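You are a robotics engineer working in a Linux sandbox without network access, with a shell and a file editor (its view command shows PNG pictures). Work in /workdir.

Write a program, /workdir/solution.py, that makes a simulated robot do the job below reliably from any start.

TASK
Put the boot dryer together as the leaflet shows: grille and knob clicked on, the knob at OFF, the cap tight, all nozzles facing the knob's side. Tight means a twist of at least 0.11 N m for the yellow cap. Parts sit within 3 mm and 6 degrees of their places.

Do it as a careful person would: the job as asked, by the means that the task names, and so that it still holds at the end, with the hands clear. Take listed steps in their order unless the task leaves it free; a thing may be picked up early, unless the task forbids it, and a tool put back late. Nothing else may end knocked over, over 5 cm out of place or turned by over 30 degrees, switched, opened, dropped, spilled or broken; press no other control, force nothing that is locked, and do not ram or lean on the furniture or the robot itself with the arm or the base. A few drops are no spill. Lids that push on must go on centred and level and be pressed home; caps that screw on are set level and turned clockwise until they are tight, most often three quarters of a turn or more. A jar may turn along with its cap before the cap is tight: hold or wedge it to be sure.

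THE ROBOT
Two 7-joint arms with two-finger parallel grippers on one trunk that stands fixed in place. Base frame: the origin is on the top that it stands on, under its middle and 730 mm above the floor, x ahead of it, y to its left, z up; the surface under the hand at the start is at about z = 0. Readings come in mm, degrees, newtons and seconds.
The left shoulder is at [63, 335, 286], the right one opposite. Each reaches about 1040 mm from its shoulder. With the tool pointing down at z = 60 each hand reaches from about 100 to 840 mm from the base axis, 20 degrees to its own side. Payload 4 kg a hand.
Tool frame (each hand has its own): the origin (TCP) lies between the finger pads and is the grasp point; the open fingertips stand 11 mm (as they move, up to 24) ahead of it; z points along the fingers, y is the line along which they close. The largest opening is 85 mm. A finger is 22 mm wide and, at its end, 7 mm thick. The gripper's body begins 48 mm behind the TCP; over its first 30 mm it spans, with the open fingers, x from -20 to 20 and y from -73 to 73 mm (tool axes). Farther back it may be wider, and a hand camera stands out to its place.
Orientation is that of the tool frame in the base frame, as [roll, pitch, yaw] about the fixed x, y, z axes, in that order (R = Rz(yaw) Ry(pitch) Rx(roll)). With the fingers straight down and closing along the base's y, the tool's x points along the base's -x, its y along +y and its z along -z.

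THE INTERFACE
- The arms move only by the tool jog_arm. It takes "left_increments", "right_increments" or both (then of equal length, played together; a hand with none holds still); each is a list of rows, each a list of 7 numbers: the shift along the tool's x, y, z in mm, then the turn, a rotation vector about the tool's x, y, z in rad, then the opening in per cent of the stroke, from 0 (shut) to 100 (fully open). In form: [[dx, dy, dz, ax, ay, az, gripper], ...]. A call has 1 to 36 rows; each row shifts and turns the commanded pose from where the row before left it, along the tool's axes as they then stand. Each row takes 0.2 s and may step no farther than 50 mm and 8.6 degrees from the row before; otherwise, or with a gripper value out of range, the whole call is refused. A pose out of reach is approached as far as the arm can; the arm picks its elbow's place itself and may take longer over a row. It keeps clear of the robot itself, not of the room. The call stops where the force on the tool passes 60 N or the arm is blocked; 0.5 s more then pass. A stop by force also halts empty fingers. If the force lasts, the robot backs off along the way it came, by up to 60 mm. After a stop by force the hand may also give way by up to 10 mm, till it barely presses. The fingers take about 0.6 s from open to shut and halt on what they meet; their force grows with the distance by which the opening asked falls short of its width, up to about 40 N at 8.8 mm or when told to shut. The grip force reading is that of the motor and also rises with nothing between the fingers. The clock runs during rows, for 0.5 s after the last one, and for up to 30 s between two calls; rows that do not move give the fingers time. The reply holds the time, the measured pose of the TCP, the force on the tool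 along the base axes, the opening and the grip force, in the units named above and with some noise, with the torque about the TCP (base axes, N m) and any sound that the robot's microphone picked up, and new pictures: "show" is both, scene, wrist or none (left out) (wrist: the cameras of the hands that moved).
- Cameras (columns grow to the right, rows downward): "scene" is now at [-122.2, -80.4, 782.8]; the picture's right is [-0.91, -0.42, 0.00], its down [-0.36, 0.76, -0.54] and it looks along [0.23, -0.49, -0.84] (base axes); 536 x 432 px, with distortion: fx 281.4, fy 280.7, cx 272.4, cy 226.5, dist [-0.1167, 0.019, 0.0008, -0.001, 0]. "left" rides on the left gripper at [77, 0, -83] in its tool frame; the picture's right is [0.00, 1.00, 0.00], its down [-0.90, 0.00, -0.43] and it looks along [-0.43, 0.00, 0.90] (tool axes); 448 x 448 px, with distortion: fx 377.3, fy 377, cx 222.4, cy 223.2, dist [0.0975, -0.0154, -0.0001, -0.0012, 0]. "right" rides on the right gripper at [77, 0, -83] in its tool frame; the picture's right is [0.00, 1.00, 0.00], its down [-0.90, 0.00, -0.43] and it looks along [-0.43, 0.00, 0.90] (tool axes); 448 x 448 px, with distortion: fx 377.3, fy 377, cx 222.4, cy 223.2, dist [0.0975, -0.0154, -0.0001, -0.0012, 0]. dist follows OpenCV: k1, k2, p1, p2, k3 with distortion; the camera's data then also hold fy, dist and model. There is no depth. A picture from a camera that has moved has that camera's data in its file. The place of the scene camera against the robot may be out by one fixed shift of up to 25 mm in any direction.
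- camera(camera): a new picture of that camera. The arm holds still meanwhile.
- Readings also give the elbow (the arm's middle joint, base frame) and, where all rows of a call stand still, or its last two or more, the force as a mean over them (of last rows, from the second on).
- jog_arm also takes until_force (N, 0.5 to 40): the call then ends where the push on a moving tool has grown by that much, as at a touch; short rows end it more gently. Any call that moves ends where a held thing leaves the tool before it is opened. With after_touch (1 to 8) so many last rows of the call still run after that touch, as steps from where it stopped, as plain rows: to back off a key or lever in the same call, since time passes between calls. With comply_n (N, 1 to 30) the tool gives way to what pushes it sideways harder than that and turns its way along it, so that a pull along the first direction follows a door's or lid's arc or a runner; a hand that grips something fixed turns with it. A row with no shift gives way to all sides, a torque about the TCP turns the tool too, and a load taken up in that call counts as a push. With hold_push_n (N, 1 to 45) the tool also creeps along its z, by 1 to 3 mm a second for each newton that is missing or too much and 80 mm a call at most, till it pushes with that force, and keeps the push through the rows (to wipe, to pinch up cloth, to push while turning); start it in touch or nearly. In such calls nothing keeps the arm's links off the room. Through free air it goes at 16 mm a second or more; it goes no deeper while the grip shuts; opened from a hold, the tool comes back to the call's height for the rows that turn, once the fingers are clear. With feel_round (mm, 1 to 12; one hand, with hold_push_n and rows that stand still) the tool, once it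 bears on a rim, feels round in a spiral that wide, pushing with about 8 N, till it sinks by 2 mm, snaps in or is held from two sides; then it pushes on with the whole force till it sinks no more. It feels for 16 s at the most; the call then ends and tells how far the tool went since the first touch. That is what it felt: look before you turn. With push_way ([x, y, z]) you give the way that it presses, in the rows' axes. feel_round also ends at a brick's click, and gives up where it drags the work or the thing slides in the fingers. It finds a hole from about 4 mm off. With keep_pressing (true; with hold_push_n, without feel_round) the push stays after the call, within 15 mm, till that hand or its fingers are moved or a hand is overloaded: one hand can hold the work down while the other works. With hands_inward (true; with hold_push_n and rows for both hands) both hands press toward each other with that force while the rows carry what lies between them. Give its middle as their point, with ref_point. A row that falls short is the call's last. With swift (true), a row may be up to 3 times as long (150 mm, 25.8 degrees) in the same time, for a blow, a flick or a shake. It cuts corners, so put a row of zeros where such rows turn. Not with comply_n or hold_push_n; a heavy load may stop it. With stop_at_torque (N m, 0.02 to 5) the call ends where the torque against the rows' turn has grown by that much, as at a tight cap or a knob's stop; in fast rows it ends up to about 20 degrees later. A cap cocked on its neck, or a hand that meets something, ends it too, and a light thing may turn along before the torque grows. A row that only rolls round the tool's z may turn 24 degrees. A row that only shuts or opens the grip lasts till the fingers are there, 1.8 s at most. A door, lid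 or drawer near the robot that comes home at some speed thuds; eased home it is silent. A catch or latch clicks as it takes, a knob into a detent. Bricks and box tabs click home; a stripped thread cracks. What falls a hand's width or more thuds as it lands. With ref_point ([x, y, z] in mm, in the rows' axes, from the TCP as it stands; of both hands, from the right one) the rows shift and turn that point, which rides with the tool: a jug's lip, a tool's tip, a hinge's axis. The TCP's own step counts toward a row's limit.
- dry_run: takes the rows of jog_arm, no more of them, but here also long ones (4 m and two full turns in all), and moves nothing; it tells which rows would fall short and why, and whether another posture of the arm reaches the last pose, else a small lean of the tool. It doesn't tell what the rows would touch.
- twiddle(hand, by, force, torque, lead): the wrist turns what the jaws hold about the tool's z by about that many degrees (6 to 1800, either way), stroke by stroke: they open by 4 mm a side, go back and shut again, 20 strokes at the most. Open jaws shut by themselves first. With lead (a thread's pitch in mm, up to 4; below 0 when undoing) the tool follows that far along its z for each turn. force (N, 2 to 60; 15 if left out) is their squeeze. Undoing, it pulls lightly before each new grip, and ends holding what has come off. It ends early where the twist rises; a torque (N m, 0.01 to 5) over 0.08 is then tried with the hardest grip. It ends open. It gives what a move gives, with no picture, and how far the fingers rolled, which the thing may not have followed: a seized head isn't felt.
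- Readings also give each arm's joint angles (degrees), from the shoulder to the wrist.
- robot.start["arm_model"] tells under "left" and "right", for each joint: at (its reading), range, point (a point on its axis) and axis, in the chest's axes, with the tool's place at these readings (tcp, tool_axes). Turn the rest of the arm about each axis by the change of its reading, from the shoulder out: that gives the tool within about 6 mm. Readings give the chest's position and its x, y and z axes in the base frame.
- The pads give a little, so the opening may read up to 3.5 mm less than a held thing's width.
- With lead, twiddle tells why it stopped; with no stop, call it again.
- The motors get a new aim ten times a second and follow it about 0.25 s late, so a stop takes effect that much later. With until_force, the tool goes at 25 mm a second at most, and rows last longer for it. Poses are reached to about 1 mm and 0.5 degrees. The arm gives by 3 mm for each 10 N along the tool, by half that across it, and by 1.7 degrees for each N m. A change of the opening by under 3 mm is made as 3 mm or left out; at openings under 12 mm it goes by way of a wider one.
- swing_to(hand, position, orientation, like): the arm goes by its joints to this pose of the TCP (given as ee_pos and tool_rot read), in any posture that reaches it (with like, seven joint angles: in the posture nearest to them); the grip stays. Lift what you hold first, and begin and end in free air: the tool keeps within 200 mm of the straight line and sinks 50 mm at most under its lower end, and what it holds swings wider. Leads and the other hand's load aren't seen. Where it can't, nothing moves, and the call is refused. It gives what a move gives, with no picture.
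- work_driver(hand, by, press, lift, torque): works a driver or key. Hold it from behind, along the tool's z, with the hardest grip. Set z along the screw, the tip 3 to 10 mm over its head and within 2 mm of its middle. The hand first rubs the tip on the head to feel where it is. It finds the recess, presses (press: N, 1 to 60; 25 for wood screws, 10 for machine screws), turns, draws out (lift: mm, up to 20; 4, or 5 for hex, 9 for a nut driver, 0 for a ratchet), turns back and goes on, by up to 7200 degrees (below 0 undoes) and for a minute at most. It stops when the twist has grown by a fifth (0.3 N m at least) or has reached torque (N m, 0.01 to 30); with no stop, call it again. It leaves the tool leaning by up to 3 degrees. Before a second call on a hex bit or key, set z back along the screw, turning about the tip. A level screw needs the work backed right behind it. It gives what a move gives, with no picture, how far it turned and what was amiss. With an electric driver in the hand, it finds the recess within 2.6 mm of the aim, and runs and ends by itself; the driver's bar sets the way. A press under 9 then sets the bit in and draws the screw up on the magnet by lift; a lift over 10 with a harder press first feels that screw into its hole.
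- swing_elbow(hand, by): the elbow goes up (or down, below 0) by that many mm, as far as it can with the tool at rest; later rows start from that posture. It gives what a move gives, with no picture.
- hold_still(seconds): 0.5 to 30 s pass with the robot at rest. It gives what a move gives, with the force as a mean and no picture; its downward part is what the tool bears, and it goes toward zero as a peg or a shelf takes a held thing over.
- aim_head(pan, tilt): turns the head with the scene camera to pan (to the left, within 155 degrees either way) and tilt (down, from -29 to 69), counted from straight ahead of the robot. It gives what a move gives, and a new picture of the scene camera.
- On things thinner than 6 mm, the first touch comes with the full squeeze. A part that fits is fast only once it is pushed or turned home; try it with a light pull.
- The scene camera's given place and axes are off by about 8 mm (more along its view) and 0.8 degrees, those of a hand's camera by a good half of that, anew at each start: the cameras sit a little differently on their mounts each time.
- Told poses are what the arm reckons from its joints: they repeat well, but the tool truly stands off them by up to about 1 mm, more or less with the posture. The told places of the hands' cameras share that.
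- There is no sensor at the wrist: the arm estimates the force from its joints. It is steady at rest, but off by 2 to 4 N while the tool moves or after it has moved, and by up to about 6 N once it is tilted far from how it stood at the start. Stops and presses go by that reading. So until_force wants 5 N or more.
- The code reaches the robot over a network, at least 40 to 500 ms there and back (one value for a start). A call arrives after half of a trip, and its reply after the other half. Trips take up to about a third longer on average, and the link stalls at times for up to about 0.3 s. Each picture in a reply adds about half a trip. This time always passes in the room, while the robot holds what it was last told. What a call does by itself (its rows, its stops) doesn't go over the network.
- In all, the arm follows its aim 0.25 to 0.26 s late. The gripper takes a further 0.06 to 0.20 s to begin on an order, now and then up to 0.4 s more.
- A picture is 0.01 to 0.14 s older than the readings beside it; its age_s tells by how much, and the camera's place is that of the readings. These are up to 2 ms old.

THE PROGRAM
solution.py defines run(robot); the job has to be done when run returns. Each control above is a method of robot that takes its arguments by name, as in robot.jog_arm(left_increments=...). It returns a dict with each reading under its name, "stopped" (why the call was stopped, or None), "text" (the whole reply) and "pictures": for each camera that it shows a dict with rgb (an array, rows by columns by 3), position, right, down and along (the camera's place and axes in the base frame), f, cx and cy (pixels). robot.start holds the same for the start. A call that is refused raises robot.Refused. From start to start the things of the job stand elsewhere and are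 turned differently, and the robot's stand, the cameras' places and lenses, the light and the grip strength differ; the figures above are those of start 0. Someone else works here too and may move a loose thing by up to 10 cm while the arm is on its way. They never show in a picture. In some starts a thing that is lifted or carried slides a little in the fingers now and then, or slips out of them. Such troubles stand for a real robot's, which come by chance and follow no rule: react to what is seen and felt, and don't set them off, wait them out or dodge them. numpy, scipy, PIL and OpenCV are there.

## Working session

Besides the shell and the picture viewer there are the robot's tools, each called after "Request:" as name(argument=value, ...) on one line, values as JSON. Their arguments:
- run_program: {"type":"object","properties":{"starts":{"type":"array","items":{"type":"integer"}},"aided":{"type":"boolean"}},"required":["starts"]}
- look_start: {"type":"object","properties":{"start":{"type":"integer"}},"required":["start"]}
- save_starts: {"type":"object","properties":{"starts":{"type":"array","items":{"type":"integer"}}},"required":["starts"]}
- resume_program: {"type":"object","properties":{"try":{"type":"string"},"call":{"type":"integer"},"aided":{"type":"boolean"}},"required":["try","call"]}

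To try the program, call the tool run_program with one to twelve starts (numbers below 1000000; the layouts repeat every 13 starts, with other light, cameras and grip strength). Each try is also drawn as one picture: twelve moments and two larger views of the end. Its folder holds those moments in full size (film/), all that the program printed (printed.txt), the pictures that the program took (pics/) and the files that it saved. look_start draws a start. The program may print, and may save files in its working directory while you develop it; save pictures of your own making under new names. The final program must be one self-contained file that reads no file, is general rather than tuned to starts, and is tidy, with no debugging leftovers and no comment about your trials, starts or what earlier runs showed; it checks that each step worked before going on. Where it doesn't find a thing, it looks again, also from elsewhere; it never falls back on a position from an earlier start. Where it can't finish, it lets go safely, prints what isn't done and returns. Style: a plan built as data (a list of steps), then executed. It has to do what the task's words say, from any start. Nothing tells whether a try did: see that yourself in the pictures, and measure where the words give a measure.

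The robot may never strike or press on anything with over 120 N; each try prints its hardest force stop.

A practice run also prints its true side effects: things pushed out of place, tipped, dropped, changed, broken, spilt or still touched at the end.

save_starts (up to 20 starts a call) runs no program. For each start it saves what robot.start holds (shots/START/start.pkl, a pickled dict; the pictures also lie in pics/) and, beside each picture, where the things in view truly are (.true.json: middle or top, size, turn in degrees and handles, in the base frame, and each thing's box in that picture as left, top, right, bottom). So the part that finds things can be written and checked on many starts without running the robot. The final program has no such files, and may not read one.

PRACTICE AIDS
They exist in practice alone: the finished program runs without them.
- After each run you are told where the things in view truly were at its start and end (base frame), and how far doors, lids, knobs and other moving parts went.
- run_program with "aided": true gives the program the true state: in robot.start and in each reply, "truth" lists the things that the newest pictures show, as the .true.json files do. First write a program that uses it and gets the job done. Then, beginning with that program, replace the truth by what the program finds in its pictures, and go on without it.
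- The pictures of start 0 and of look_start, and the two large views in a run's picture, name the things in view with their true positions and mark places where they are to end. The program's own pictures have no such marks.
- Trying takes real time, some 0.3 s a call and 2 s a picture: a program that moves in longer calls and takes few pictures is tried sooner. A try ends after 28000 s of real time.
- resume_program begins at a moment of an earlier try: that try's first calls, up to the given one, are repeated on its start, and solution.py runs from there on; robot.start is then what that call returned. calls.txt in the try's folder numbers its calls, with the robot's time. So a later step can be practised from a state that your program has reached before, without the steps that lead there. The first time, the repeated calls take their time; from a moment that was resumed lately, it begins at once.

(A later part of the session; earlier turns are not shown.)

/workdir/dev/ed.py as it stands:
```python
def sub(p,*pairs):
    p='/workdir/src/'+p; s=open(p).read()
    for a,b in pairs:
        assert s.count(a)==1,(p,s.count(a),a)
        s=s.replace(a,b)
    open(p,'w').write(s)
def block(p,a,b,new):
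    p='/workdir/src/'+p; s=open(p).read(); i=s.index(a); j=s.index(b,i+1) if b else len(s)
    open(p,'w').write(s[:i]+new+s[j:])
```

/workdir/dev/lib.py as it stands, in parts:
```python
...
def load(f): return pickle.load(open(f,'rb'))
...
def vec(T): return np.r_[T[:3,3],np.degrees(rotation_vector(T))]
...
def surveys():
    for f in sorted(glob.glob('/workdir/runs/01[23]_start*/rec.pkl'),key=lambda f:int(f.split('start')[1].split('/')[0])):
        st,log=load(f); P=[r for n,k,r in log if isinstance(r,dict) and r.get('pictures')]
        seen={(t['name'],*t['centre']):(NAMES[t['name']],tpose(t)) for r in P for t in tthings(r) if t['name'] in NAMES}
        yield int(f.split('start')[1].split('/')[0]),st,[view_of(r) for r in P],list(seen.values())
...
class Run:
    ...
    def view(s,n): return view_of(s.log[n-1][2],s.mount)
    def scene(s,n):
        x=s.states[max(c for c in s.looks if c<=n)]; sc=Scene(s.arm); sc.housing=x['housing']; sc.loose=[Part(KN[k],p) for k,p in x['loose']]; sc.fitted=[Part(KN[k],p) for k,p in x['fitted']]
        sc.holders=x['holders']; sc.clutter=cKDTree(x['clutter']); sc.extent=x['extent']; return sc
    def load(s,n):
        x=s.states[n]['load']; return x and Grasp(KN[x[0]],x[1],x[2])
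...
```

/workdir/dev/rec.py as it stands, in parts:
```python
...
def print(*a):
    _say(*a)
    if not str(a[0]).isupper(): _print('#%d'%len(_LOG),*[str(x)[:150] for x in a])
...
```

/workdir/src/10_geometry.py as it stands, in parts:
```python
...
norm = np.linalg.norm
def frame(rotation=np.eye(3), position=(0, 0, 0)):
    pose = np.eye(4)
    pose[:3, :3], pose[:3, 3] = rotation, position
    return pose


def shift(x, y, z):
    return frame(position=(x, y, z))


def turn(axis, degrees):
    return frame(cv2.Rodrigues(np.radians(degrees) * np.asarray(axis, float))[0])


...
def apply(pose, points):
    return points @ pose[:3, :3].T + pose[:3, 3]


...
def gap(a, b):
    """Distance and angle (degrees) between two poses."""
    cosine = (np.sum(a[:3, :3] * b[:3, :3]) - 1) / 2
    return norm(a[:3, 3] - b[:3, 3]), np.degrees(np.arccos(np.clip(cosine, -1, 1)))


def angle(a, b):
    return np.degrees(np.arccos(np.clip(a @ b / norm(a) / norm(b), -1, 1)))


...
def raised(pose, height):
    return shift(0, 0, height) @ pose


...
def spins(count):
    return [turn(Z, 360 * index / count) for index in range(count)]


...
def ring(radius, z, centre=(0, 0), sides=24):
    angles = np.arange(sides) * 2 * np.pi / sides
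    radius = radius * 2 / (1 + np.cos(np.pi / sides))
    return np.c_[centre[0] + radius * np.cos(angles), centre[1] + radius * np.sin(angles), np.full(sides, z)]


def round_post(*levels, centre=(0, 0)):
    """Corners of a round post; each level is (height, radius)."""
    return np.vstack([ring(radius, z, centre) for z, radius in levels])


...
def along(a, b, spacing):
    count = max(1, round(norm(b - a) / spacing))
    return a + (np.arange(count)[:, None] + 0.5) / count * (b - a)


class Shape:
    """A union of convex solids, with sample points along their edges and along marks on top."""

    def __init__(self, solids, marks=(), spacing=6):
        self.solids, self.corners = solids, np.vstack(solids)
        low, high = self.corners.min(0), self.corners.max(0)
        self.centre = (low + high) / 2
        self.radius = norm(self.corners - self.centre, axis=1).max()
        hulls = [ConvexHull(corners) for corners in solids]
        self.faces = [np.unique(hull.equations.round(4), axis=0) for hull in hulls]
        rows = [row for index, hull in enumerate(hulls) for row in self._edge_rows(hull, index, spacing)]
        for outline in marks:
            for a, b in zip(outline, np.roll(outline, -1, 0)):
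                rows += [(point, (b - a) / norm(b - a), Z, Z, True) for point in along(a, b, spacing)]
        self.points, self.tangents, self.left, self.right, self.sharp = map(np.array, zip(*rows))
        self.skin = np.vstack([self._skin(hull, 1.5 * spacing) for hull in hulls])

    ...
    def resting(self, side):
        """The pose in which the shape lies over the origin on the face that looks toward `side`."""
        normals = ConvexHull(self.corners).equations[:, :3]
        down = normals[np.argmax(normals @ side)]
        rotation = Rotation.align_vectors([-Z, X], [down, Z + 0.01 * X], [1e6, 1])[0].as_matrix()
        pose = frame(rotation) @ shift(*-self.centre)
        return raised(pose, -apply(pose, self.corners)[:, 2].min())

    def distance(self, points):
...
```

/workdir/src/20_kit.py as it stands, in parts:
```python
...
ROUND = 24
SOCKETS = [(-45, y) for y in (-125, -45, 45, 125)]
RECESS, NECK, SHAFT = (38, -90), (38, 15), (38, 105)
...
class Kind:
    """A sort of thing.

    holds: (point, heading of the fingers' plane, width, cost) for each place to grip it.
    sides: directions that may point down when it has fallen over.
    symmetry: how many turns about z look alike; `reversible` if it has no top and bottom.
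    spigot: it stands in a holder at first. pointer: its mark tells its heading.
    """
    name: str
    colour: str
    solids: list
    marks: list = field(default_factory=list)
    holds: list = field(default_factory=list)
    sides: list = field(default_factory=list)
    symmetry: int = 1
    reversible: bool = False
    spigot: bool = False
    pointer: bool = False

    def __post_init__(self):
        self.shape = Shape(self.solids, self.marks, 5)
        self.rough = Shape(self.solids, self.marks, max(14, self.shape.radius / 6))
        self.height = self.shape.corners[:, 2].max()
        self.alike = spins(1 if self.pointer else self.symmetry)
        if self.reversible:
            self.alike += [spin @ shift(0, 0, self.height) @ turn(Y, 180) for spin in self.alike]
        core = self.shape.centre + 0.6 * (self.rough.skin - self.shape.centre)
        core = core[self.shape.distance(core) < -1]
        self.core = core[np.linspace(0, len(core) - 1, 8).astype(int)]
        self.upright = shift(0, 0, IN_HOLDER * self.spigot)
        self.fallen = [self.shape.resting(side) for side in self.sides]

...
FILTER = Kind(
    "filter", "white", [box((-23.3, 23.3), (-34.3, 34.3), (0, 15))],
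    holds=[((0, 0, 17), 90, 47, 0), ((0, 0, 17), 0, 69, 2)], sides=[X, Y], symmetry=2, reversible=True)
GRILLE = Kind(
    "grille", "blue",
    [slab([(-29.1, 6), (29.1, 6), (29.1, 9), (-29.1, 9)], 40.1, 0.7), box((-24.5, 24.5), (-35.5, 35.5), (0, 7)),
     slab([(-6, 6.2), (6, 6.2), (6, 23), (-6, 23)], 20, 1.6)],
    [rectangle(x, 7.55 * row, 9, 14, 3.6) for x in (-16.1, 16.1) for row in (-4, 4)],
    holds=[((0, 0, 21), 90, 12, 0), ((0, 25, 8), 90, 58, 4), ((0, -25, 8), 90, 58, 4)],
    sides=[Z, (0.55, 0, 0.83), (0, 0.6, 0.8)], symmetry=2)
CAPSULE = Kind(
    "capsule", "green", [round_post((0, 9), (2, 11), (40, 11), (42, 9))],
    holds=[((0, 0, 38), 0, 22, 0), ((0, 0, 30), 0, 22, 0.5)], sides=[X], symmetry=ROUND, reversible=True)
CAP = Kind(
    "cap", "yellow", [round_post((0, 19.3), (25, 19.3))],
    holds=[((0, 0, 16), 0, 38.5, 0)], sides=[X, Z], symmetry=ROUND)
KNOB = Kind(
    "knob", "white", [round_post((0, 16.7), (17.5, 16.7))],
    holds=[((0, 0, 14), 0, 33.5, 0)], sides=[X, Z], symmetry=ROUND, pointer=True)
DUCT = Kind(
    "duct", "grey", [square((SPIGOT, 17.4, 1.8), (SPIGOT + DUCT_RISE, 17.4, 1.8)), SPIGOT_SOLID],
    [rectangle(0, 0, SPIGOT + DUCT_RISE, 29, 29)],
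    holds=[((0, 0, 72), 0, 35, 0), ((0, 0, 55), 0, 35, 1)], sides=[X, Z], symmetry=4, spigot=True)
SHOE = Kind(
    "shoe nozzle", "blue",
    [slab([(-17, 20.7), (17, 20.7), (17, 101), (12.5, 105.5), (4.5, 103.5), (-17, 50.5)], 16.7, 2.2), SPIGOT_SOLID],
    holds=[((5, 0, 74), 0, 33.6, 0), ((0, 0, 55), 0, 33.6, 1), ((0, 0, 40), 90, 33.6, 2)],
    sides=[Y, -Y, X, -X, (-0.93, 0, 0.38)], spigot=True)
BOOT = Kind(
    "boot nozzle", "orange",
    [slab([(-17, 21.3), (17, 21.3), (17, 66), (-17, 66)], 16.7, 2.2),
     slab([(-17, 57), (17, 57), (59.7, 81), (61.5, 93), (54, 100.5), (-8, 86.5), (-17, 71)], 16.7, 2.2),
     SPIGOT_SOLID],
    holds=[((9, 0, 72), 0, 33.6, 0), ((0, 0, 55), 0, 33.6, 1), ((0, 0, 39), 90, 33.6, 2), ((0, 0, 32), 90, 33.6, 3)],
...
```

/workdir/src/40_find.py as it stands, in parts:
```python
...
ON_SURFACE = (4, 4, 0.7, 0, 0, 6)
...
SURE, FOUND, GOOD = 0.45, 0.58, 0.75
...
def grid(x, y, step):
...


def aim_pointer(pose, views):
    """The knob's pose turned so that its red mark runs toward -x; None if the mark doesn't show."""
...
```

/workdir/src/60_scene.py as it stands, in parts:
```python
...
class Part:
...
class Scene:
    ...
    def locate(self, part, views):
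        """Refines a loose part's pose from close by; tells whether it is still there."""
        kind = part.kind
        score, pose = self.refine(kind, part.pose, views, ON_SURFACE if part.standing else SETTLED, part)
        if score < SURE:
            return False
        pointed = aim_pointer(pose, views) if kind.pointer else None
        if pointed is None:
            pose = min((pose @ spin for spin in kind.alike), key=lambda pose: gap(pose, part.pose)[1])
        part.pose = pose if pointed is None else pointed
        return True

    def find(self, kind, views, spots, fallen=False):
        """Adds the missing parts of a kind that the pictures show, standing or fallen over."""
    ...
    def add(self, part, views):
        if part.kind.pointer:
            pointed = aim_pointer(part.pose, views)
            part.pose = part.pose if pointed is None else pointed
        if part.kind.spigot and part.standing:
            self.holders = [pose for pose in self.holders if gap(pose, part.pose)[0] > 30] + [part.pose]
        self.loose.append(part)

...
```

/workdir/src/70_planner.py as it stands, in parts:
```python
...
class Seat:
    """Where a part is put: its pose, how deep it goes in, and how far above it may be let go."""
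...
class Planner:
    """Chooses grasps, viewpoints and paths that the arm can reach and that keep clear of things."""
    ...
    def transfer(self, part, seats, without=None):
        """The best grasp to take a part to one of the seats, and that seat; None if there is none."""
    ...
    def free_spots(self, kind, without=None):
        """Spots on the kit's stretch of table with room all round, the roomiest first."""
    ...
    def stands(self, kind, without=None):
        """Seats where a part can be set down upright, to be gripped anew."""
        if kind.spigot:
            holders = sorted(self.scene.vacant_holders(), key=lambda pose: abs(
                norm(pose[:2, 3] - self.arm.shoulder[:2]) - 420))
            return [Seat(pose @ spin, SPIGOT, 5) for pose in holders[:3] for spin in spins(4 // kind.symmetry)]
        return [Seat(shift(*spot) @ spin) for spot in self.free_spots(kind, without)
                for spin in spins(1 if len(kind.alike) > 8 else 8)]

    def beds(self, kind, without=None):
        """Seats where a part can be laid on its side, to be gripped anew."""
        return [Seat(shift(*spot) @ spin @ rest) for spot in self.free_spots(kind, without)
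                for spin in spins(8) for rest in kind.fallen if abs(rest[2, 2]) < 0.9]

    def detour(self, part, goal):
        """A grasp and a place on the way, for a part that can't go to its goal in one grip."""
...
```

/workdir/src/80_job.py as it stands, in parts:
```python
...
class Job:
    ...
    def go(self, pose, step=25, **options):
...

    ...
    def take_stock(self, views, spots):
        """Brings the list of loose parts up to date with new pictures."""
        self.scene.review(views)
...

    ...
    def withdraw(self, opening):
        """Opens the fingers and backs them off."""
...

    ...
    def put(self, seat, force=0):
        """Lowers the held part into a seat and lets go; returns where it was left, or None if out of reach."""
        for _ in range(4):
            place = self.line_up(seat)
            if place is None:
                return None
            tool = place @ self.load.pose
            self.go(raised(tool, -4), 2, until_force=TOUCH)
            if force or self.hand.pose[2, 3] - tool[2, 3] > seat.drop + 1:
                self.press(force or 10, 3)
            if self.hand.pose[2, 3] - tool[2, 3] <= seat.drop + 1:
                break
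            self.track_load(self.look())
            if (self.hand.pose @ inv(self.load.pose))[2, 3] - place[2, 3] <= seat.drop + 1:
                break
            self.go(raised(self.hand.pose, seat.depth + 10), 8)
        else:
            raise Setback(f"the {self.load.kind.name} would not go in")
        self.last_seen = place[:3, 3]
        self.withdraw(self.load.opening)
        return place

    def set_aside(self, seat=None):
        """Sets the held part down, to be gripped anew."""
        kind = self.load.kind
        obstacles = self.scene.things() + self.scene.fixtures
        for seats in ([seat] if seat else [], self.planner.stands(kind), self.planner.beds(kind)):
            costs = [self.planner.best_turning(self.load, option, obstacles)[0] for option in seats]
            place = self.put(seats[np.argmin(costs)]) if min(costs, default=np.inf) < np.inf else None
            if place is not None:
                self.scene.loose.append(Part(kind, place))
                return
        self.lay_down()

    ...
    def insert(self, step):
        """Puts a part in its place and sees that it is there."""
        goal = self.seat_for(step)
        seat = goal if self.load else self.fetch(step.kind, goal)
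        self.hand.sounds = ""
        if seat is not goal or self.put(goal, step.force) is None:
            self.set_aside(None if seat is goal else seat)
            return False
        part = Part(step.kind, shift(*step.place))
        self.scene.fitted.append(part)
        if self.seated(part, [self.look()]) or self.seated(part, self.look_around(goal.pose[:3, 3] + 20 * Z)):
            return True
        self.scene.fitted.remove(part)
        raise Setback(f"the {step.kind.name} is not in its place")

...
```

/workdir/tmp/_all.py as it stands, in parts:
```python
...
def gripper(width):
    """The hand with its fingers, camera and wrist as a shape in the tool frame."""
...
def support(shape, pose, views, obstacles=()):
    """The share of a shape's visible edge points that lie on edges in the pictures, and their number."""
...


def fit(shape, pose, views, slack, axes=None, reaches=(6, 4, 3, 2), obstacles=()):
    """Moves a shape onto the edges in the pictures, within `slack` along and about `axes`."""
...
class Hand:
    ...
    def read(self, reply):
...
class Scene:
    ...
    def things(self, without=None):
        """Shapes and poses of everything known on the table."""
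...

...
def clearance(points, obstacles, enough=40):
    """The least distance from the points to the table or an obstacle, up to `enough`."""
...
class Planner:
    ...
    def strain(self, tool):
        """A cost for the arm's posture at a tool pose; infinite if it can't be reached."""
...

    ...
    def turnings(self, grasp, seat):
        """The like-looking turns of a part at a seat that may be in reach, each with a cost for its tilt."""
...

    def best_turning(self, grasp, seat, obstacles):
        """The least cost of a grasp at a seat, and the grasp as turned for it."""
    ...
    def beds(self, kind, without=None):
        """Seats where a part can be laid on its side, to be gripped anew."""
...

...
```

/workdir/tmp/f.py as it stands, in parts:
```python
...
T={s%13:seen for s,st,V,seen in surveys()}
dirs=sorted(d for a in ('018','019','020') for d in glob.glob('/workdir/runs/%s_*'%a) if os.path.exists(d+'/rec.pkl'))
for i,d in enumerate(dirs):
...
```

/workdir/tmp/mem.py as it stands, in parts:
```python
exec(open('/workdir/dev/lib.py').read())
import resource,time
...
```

```bash
cd /workdir; cat > tmp/e.py <<'E'
exec(open('/workdir/dev/ed.py').read())
sub('10_geometry.py',('''along their edges and along marks on top."""''','''along their edges and along marks on its top or foot."""'''),
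('''        for outline in marks:
            for a, b in zip(outline, np.roll(outline, -1, 0)):
                rows += [(point, (b - a) / norm(b - a), Z, Z, True) for point in along(a, b, spacing)]
''','''        for outline in marks:
            facing = Z if outline[0, 2] > low[2] else -Z
            for a, b in zip(outline, np.roll(outline, -1, 0)):
                rows += [(point, (b - a) / norm(b - a), facing, facing, True) for point in along(a, b, spacing)]
'''),
('''        pose = frame(rotation) @ shift(*-self.centre)
        return raised(pose, -apply(pose, self.corners)[:, 2].min())
''','''        return self.grounded(frame(rotation))

    def grounded(self, rotation):
        """The pose in which the shape, so turned, touches the table over the origin."""
        pose = rotation @ shift(*-self.centre)
        return raised(pose, -apply(pose, self.corners)[:, 2].min())
'''))
sub('20_kit.py',('''    symmetry: how many turns about z look alike; `reversible` if it has no top and bottom.
''','''    leans: angles about y at which it can be let go and still come down on its foot.
    symmetry: how many turns about z look alike; `reversible` if it has no top and bottom.
'''),('''    symmetry: int = 1
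''','''    leans: tuple = (0,)
    symmetry: int = 1
'''),
('''        self.alike = spins(1 if self.pointer else self.symmetry)
        if self.reversible:
            self.alike += [spin @ shift(0, 0, self.height) @ turn(Y, 180) for spin in self.alike]
''','''        self.flip = shift(0, 0, self.height) @ turn(Y, 180)
        self.alike = spins(1 if self.pointer else self.symmetry)
        if self.reversible:
            self.alike += [spin @ self.flip for spin in self.alike]
        if self.spigot:
            self.holds += [((0, 0, 9), heading, 28.5, 5) for heading in (0, 90)[:2 if self.symmetry == 1 else 1]]
'''),
('''((0, -25, 8), 90, 58, 4)],
    sides=[Z, (0.55, 0, 0.83), (0, 0.6, 0.8)], symmetry=2)''','''((0, -25, 8), 90, 58, 4),
           *(((x, 0, 7), 0, 80, 5) for x in (-12, 0, 12))],
    sides=[Z, (0.55, 0, 0.83), (0, 0.6, 0.8)], leans=(0, 40, 55), symmetry=2)'''),
('[round_post((0, 19.3), (25, 19.3))],','[round_post((0, 19.3), (25, 19.3))], [ring(16.3, 0)],'),
('[round_post((0, 16.7), (17.5, 16.7))],','[round_post((0, 16.7), (17.5, 16.7))], [ring(3, 0, sides=12)],'),
('((0, 0, 55), 0, 35, 1)], sides=[X, Z]','((0, 0, 55), 0, 35, 1), ((0, 0, 38), 0, 35, 2)],\n    sides=[X, Z]'))
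sub('60_scene.py',('''        pointed = aim_pointer(pose, views) if kind.pointer else None
        if pointed is None:
            pose = min((pose @ spin for spin in kind.alike), key=lambda pose: gap(pose, part.pose)[1])
        part.pose = pose if pointed is None else pointed
''','''        pose = min((pose @ spin for spin in kind.alike), key=lambda pose: gap(pose, part.pose)[1])
        part.pose = oriented(kind, pose, views)
'''),('''        if part.kind.pointer:
            pointed = aim_pointer(part.pose, views)
            part.pose = part.pose if pointed is None else pointed
''','''        part.pose = oriented(part.kind, part.pose, views)
'''))
s=open('/workdir/src/40_find.py').read().rstrip('\n')+'''


def oriented(kind, pose, views):
    """Settles what a round part's outline leaves open: which end is its hollow foot, and where its mark points."""
    if kind.symmetry != ROUND or kind.reversible:
        return pose
    ends = [pose, pose @ kind.flip]
    evidence = [(share - SURE) * count for share, count in (support(kind.shape, end, views) for end in ends)]
    ends = ends[::-1] if evidence[1] > evidence[0] + 1 else ends
    pointed = [aim_pointer(end, views) for end in ends if kind.pointer]
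    return next((end for end in pointed if end is not None), ends[0])

'''
open('/workdir/src/40_find.py','w').write(s)
sub('70_planner.py',('''        return [Seat(shift(*spot) @ spin) for spot in self.free_spots(kind, without)
                for spin in spins(1 if len(kind.alike) > 8 else 8)]''','''        return [Seat(shift(*spot) @ spin @ kind.shape.grounded(turn(Y, lean)))
                for spot in self.free_spots(kind, without)
                for spin in spins(1 if len(kind.alike) > 8 else 8) for lean in kind.leans]'''),
('if abs(rest[2, 2]) < 0.9]','if abs(rest[2, 2]) < 0.7]'))
sub('80_job.py',('''            place = self.put(seats[np.argmin(costs)]) if min(costs, default=np.inf) < np.inf else None
            if place is not None:
                self.scene.loose.append(Part(kind, place))
                return
''','''            if min(costs, default=np.inf) < np.inf and self.put(seats[np.argmin(costs)]):
                return
'''),
('returns where it was left, or None if out of reach."""','tells whether the seat was in reach."""'),
('''            if place is None:
                return None
            tool = place @ self.load.pose
            self.go(raised(tool, -4)''','''            if place is None:
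                return False
            tool = place @ self.load.pose
            self.go(raised(tool, -4)'''),
('''        self.withdraw(self.load.opening)
        return place
''','''        self.withdraw(self.load.opening)
        return True
'''),
('if seat is not goal or self.put(goal, step.force) is None:','if seat is not goal or not self.put(goal, step.force):'))
E
python3 tmp/e.py; cat > tmp/t.py <<'E'
exec(open('/workdir/dev/lib.py').read())
import time
def plan(R,S,part,place):
    P=Planner(R.arm,S); goal=Seat(S.housing@shift(*place),10,3,True); t=time.time()
    for i in range(3):
        c=None if part.kind.pointer and not part.standing else P.transfer(part,[goal]); c=c or P.detour(part,goal)
        if not c: print('  none'); break
        print('  ',part.kind.name,'w',c[0].width,'tilts %.0f %.0f'%(angle((part.pose@c[0].pose)[:3,2],-Z),angle((c[1].pose@c[0].pose)[:3,2],-Z)),'goal' if c[1] is goal else (c[1].pose[:3,3],round(angle(c[1].pose[:3,2],Z))),'%.1fs'%(time.time()-t))
        if c[1] is goal: break
        part.pose=c[1].pose
R=Run('022_start1'); S=R.scene(311); plan(R,S,[p for p in S.loose if p.kind is DUCT and not p.standing][0],(*SOCKETS[2],45))
R=Run('022_start2'); S=R.scene(73); S.find(GRILLE,[R.view(c) for c in R.looks[-3:]],grid((250,450),(-950,-700),5),True); plan(R,S,S.loose[-1],(*RECESS,59))
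R=Run('022_start3'); S=R.scene(182); V=[R.view(c) for c in R.looks if 176<c<=182]; S.take_stock(V,grid((250,450),(-550,-300),5)); print(vec(S.loose[-1].pose)); 
k=S.loose[-1]; print([[round((s-SURE)*n,1) for s,n in (support(KNOB.shape,e,vs) for e in (k.pose,k.pose@KNOB.flip))] for vs in (V,[R.view(186)],[R.view(192)])])
plan(R,S,k,(*SHAFT,66))
ev={KNOB:[],CAP:[]}
for d in sorted(d for a in ('019','020') for d in glob.glob('/workdir/runs/%s_*'%a) if os.path.exists(d+'/rec.pkl')):
    R=Run(d.split('/')[-1]); n=min(c for c in R.looks if R.states[c]['loose']); V=[R.view(c) for c in R.looks if R.states[c]['housing'] is None][:6]
    for K in ev:
        c2=max(c for c in R.looks if any(k==K.name for k,p in R.states[c]['loose']) and R.states[c]['load'] is None); c1=R.looks[R.looks.index(c2)-1]
        p=[p for p in R.scene(c2).loose if p.kind is K][0]; row=[]
        for vs in (V,[R.view(c1)],[R.view(c2)]):
            q=fit(K.shape,p.pose,vs,ON_SURFACE); a,b=[(s-SURE)*n for s,n in (support(K.shape,e,vs) for e in (q,q@K.flip))]; row.append(b-a)
        ev[K].append(row)
for K in ev: print(K.name,np.max(ev[K],0),np.median(ev[K],0))
E
python3 tmp/t.py
```

```text
   duct w 28.5 tilts 10 10 (array([234.96, -41.32,  17.4 ]), 90) 2.7s
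   duct w 35 tilts 30 60 goal 3.1s
  noneTraceback (most recent call last):
  File "/workdir/tmp/t.py", line 13, in <module>
    R=Run('022_start3'); S=R.scene(182); V=[R.view(c) for c in R.looks if 176<c<=182]; S.take_stock(V,grid((250,450),(-550,-300),5)); print(vec(S.loose[-1].pose));
                                                                                       ^^^^^^^^^^^^
AttributeError: 'Scene' object has no attribute 'take_stock'
```

```bash
cd /workdir; sed -i 's/S.take_stock(V,grid((250,450),(-550,-300),5))/S.find(KNOB,V,grid((250,450),(-550,-300),5))/' tmp/t.py; python3 tmp/t.py; cat > tmp/t2.py <<'E'
exec(open('/workdir/dev/lib.py').read())
R=Run('022_start2'); S=R.scene(73); S.find(GRILLE,[R.view(c) for c in R.looks[-3:]],grid((250,450),(-950,-700),5),True); d=S.loose[-1]; P=Planner(R.arm,S)
obst=S.things(d)+S.fixtures; src=Seat(d.pose,drop=0); print(d.pose)
for g in GRILLE.grasps:
    if g.passes:
        for c,spin in P.turnings(g,src):
            t=d.pose@spin@g.pose; room=clearance(apply(t,gripper(g.opening).skin),obst,5); r2=clearance(apply(t,gripper(g.width).skin),obst,5)
            if room>-1 and g.width==80 and angle(g.pose[:3,2],-Z)<125: print(g.width,vec(g.pose)[:3],'tilt %.0f in part %.0f'%(angle(t[:3,2],-Z),angle(g.pose[:3,2],-Z)),'room %.1f %.1f'%(room,r2),P.strain(t), 'cam',t[2,0].round(2))
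E
python3 tmp/t2.py | head -40
```

```text
   duct w 28.5 tilts 10 10 (array([234.96, -41.32,  17.4 ]), 90) 2.8s
   duct w 35 tilts 30 60 goal 3.2s
  none
[ 334.51 -403.36   18.55    0.    180.      0.  ]
[[np.float64(55.3), np.float64(41.6)], [np.float64(7.4), np.float64(3.5)], [np.float64(-3.5), np.float64(-1.6)]]
  none
knob [-2.6  0.   0. ] [-3.75 -2.99 -3.37]
cap [-20.95  -9.19  -8.42] [-29.27 -10.19 -10.41]
[[   0.49   -0.82   -0.28  376.73]
 [  -0.72   -0.57    0.4  -829.11]
 [  -0.49    0.     -0.87   21.66]
 [   0.      0.      0.      1.  ]]
80 [-4.92  0.    5.75] tilt 51 in part 100 room -0.8 -2.1 inf cam 0.77
80 [0.   0.   4.88] tilt 51 in part 100 room 2.4 1.1 inf cam 0.77
80 [-5.24  0.    4.54] tilt 41 in part 110 room 0.2 -1.4 inf cam 0.65
80 [-0.55  0.    2.83] tilt 41 in part 110 room 4.0 2.4 inf cam 0.65
80 [-5.77  0.    3.41] tilt 31 in part 120 room 1.4 -0.4 inf cam 0.51
80 [-1.44  0.    0.91] tilt 31 in part 120 room 5.0 4.0 inf cam 0.51
80 [2.16 0.   6.62] tilt 51 in part 100 room 1.9 0.5 inf cam 0.77
80 [7.08 0.   5.75] tilt 51 in part 100 room 5.0 2.7 inf cam 0.77
80 [12.    0.    4.88] tilt 51 in part 100 room 5.0 5.0 inf cam 0.77
80 [2.06 0.   6.25] tilt 41 in part 110 room 2.3 0.7 inf cam 0.65
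80 [6.76 0.   4.54] tilt 41 in part 110 room 5.0 4.5 inf cam 0.65
80 [11.45  0.    2.83] tilt 41 in part 110 room 5.0 5.0 inf cam 0.65
80 [1.9  0.   5.91] tilt 31 in part 120 room 3.0 1.2 inf cam 0.51
80 [6.23 0.   3.41] tilt 31 in part 120 room 5.0 5.0 inf cam 0.51
80 [10.56  0.    0.91] tilt 31 in part 120 room 5.0 5.0 inf cam 0.51
80 [5.77 0.   3.41] tilt 31 in part 120 room -0.6 -0.6 inf cam -0.51
80 [14.16  0.    6.62] tilt 51 in part 100 room 5.0 5.0 inf cam 0.77
80 [19.08  0.    5.75] tilt 51 in part 100 room 4.6 4.6 inf cam 0.77
80 [24.    0.    4.88] tilt 51 in part 100 room 3.9 3.9 inf cam 0.77
80 [14.06  0.    6.25] tilt 41 in part 110 room 5.0 5.0 inf cam 0.65
80 [18.76  0.    4.54] tilt 41 in part 110 room 5.0 5.0 inf cam 0.65
80 [23.45  0.    2.83] tilt 41 in part 110 room 5.0 5.0 inf cam 0.65
80 [13.9   0.    5.91] tilt 31 in part 120 room 5.0 5.0 inf cam 0.51
80 [18.23  0.    3.41] tilt 31 in part 120 room 5.0 5.0 inf cam 0.51
80 [22.56  0.    0.91] tilt 31 in part 120 room 5.0 5.0 inf cam 0.51
```

```bash
cd /workdir; cat > tmp/e.py <<'E'
exec(open('/workdir/dev/ed.py').read())
sub('70_planner.py',(' for rest in kind.fallen if abs(rest[2, 2]) < 0.7]',' for rest in kind.fallen]'),
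('"""Seats where a part can be laid on its side, to be gripped anew."""','"""Seats where a part can be laid down, to be gripped anew."""'))
sub('40_find.py',('evidence[0] + 1','evidence[0] + 2'))
sub('20_kit.py',('holds=[((0, 0, 16), 0, 38.5, 0)]','holds=[((0, 0, 16), 0, 38.5, 0), ((0, 0, 8), 0, 38.5, 3)]'),
('holds=[((0, 0, 14), 0, 33.5, 0)]','holds=[((0, 0, 14), 0, 33.5, 0), ((0, 0, 4), 0, 33.5, 3)]'))
E
python3 tmp/e.py; sed -i '/^ev={KNOB/,$d' tmp/t.py; cat >> tmp/t.py <<'E'
rng=np.random.default_rng(int(sys.argv[1])); R=Run('020_start3%d'%(1+int(sys.argv[1])))
import io,contextlib
for K,place,nfit in ((FILTER,(*RECESS,43),0),(GRILLE,(*RECESS,59),1),(CAPSULE,(*NECK,43),2),(CAP,(*NECK,71.5),3),(KNOB,(*SHAFT,66),4),(DUCT,(*SOCKETS[0],45),8),(DUCT,(*SOCKETS[0],115),12),(SHOE,(*SOCKETS[2],115),10),(BOOT,(*SOCKETS[3],185),14)):
    n=[c for c in R.looks if len(R.states[c]['fitted'])==nfit and R.states[c]['load']][0]; line=''
    for rest in K.fallen+[np.eye(4)]*(not K.spigot):
        line+=' |'
        for trial in range(3):
            S=R.scene(n)
            while True:
                pose=shift(rng.uniform(120,430),rng.uniform(-950,-150),0)@turn(Z,rng.uniform(0,360))@rest
                if clearance(apply(pose,K.rough.skin)+Z*20,S.things()+S.fixtures)>12: break
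            part=Part(K,pose); S.loose.append(part); t=time.time(); f=io.StringIO()
            with contextlib.redirect_stdout(f): plan(R,S,part,place)
            o=f.getvalue(); line+=' %s/%.0fs'%(o.count('\n') if 'goal' in o else 'X%d'%o.count('\n')+str(pose[:2,3].round()),time.time()-t)
    print(K.name,line,flush=True)
E
time timeout 570 dev/par.sh tmp/t.py
```

```text
real	9m30.003s
user	8m45.614s
sys	0m0.146s
```

```bash
cd /workdir; pkill -f tmp/t.py; cat tmp/o0.txt; echo; tail -n +9 tmp/o1.txt
```

```text
   duct w 28.5 tilts 10 10 (array([234.96, -41.32,  17.4 ]), 90) 2.7s
   duct w 35 tilts 30 60 goal 3.1s
   grille w 80 tilts 1 0 (array([ 387.19, -587.94,   22.08]), 150) 1.9s
   grille w 80 tilts 40 55 (array([ 393.85, -815.48,   20.07]), 55) 4.9s
   grille w 80 tilts 35 20 goal 6.4s
[ 334.51 -403.36   18.55    0.    180.      0.  ]
[[np.float64(55.3), np.float64(41.6)], [np.float64(7.4), np.float64(3.5)], [np.float64(-3.5), np.float64(-1.6)]]
  none
filter  | X3[ 310. -736.]/45s X3[ 402. -297.]/44s X3[ 387. -916.]/43s | X3[ 303. -643.]/42s X3[ 428. -395.]/44s X3[ 329. -645.]/43s | X3[ 344. -530.]/41s X3[ 257. -186.]/41s X3[ 414. -582.]/42s
grille  | X1[ 409. -858.]/5s X1[ 408. -176.]/5s X1[ 375. -566.]/5s | 2/1s 2/1s 2/1s | X1[ 373. -508.]/5s X1[ 423. -652.]/4s X1[ 372. -612.]/5s | 1/0s 1/0s 1/0s
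capsule  | 2/11s 2/10s 2/10s | 1/2s 1/3s 2/10s
cap  | 1/1s 2/6s 1/1s | X1[ 317. -553.]/3s X1[ 329. -696.]/2s X1[ 371. -559.]/4s | 1/0s 1/0s 1/0s

filter  | X3[ 384. -620.]/39s X3[ 267. -847.]/25s X3[ 425. -368.]/35s | X3[ 285. -852.]/35s X3[ 354. -456.]/32s X3[ 426. -830.]/35s | X3[ 397. -612.]/35s X3[ 378. -900.]/33s X3[ 345. -427.]/35s
grille  | X1[ 389. -444.]/7s X1[ 429. -755.]/5s X1[ 336. -847.]/5s | 2/1s 2/1s X1[ 278. -327.]/1s | X1[ 355. -535.]/5s X1[ 421. -635.]/4s X1[ 383. -844.]/4s | 1/0s 1/0s 1/0s
capsule  | 2/7s 2/8s 2/9s | 1/3s 1/1s 1/2s
cap  | 1/1s 1/2s 1/2s | X1[ 322. -465.]/7s X1[ 253. -402.]/2s X1[ 394. -697.]/2s | 1/0s 1/1s 1/0s
knob  | 2/5s 2/4s 2/4s | X1[ 328. -396.]/18s X1[ 320. -192.]/14s X1[ 354. -898.]/13s | 1/1s 1/1s 1/0s
duct  | 2/1s 1/0s 1/0s | X1[ 313. -551.]/1s X1[ 378. -909.]/1s X1[ 372. -211.]/1s
duct  | 2/2s 1/0s 1/0s | X1[ 372. -577.]/1s X1[ 345. -256.]/1s X1[ 331. -598.]/1s
shoe nozzle  | 3/2s 3/2s 1/1s | 3/1s 2/1s 2/1s | 1/0s 1/0s 2/1s | 1/0s 2/1s 1/0s | 2/2s X1[ 421. -181.]/7s 2/2s
boot nozzle  | 2/1s 2/1s 3/2s | 2/1s 2/1s 2/1s | 1/0s 1/0s 1/0s | 1/0s 1/0s 1/0s | X1[ 413. -561.]/5s X1[ 420. -338.]/5s X1[ 367. -808.]/4s
```

```bash
cd /workdir; cat > tmp/t2.py <<'E'
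exec(open('/workdir/dev/lib.py').read())
R=Run('020_start31'); n=[c for c in R.looks if len(R.states[c]['fitted'])==3 and R.states[c]['load']][0]; S=R.scene(n); P=Planner(R.arm,S)
for K in (CAP,DUCT):
    d=Part(K,shift(370,-520,0)@K.fallen[1]); obst=S.things()+S.fixtures; src=Seat(d.pose,drop=0); beds=[b for b in P.beds(K) if abs(b.pose[2,2])<.5]; print(P.free_spots(K),K.fallen[0].round(2))
    for g in K.grasps:
        a=angle(g.pose[:3,2],-Z)
        if 119<a<151 and g.cost<(9 if K is CAP else 1):
            c=P.best_turning(g,src,obst)[0]; b=min(P.best_turning(g,s,obst)[0] for s in beds) if g.passes else -1
            if c<np.inf or b<np.inf: print(K.name,vec(g.pose)[[0,2]],'%.0f'%a,'camz %.1f'%g.pose[2,0],'%.1f %.1f'%(c,b))
E
python3 tmp/t2.py | head -60
```

```text
[array([ 368.34, -584.78,    0.  ]), array([ 388.34, -484.78,    0.  ]), array([ 328.34, -384.78,    0.  ])] [[  0.    -0.     1.   -12.5 ]
 [ -0.13   0.99   0.    -0.02]
 [ -0.99  -0.13   0.    19.22]
 [  0.     0.     0.     1.  ]]
cap [-6.2   5.27] 150 camz 0.5 inf 6.0
cap [-8.7   0.94] 150 camz 0.5 inf 5.5
cap [-11.2   -3.39] 150 camz 0.5 1.5 5.5
cap [-7.96  6.51] 140 camz 0.6 inf 4.8
cap [-11.18   2.68] 140 camz 0.6 inf 4.2
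cap [-14.39  -1.15] 140 camz 0.6 2.8 4.2
cap [-9.49  8.04] 130 camz 0.8 inf 3.7
cap [-13.32   4.82] 130 camz 0.8 inf 3.1
cap [-17.15   1.61] 130 camz 0.8 inf 3.1
cap [-10.73   9.8 ] 120 camz 0.9 inf 2.6
cap [-15.06   7.3 ] 120 camz 0.9 inf 2.2
cap [-19.39   4.8 ] 120 camz 0.9 inf 2.2
cap [10.73  9.8 ] 120 camz -0.9 inf 1.4
cap [15.06  7.3 ] 120 camz -0.9 inf 1.1
cap [19.39  4.8 ] 120 camz -0.9 inf 1.1
cap [9.49 8.04] 130 camz -0.8 inf 2.4
cap [13.32  4.82] 130 camz -0.8 inf 1.8
cap [17.15  1.61] 130 camz -0.8 inf 1.8
cap [7.96 6.51] 140 camz -0.6 inf 3.5
cap [11.18  2.68] 140 camz -0.6 inf 2.8
cap [14.39 -1.15] 140 camz -0.6 4.4 2.8
cap [11.2  -3.39] 150 camz -0.5 3.0 inf
cap [-6.2  -2.73] 150 camz 0.5 1.7 6.0
cap [-8.7  -7.06] 150 camz 0.5 1.0 5.5
cap [-11.2  -11.39] 150 camz 0.5 1.0 5.5
cap [-7.96 -1.49] 140 camz 0.6 2.7 4.8
cap [-11.18  -5.32] 140 camz 0.6 1.8 4.2
cap [-14.39  -9.15] 140 camz 0.6 1.8 4.2
cap [-9.49  0.04] 130 camz 0.8 4.2 3.7
cap [-13.32  -3.18] 130 camz 0.8 3.1 3.1
cap [-17.15  -6.39] 130 camz 0.8 2.8 3.1
cap [-10.73   1.8 ] 120 camz 0.9 inf 2.6
cap [-15.06  -0.7 ] 120 camz 0.9 inf 2.2
cap [-19.39  -3.2 ] 120 camz 0.9 inf 2.2
cap [10.73  1.8 ] 120 camz -0.9 6.9 1.4
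cap [15.06 -0.7 ] 120 camz -0.9 6.1 1.1
cap [19.39 -3.2 ] 120 camz -0.9 6.1 1.1
cap [9.49 0.04] 130 camz -0.8 5.8 2.4
cap [13.32 -3.18] 130 camz -0.8 4.7 1.8
cap [17.15 -6.39] 130 camz -0.8 4.7 1.8
cap [ 7.96 -1.49] 140 camz -0.6 4.3 3.5
cap [11.18 -5.32] 140 camz -0.6 3.3 2.8
cap [14.39 -9.15] 140 camz -0.6 3.3 2.8
cap [ 6.2  -2.73] 150 camz -0.5 3.2 inf
cap [ 8.7  -7.06] 150 camz -0.5 2.4 inf
cap [ 11.2  -11.39] 150 camz -0.5 2.4 inf
[array([ 368.34, -584.78,    0.  ]), array([ 388.34, -484.78,    0.  ]), array([ 328.34, -384.78,    0.  ])] [[  0.    0.    1.  -45. ]
 [  0.    1.    0.    0. ]
 [ -1.    0.    0.   17.4]
 [  0.    0.    0.    1. ]]
duct [-6.41 60.9 ] 150 camz 0.5 1.4 6.0
duct [-8.24 62.19] 140 camz 0.6 2.4 4.6
duct [-9.81 63.76] 130 camz 0.8 3.8 3.4
duct [-11.1   65.59] 120 camz 0.9 inf 2.4
duct [11.1  65.59] 120 camz -0.9 6.8 1.0
duct [ 9.81 63.76] 130 camz -0.8 5.5 1.9
```

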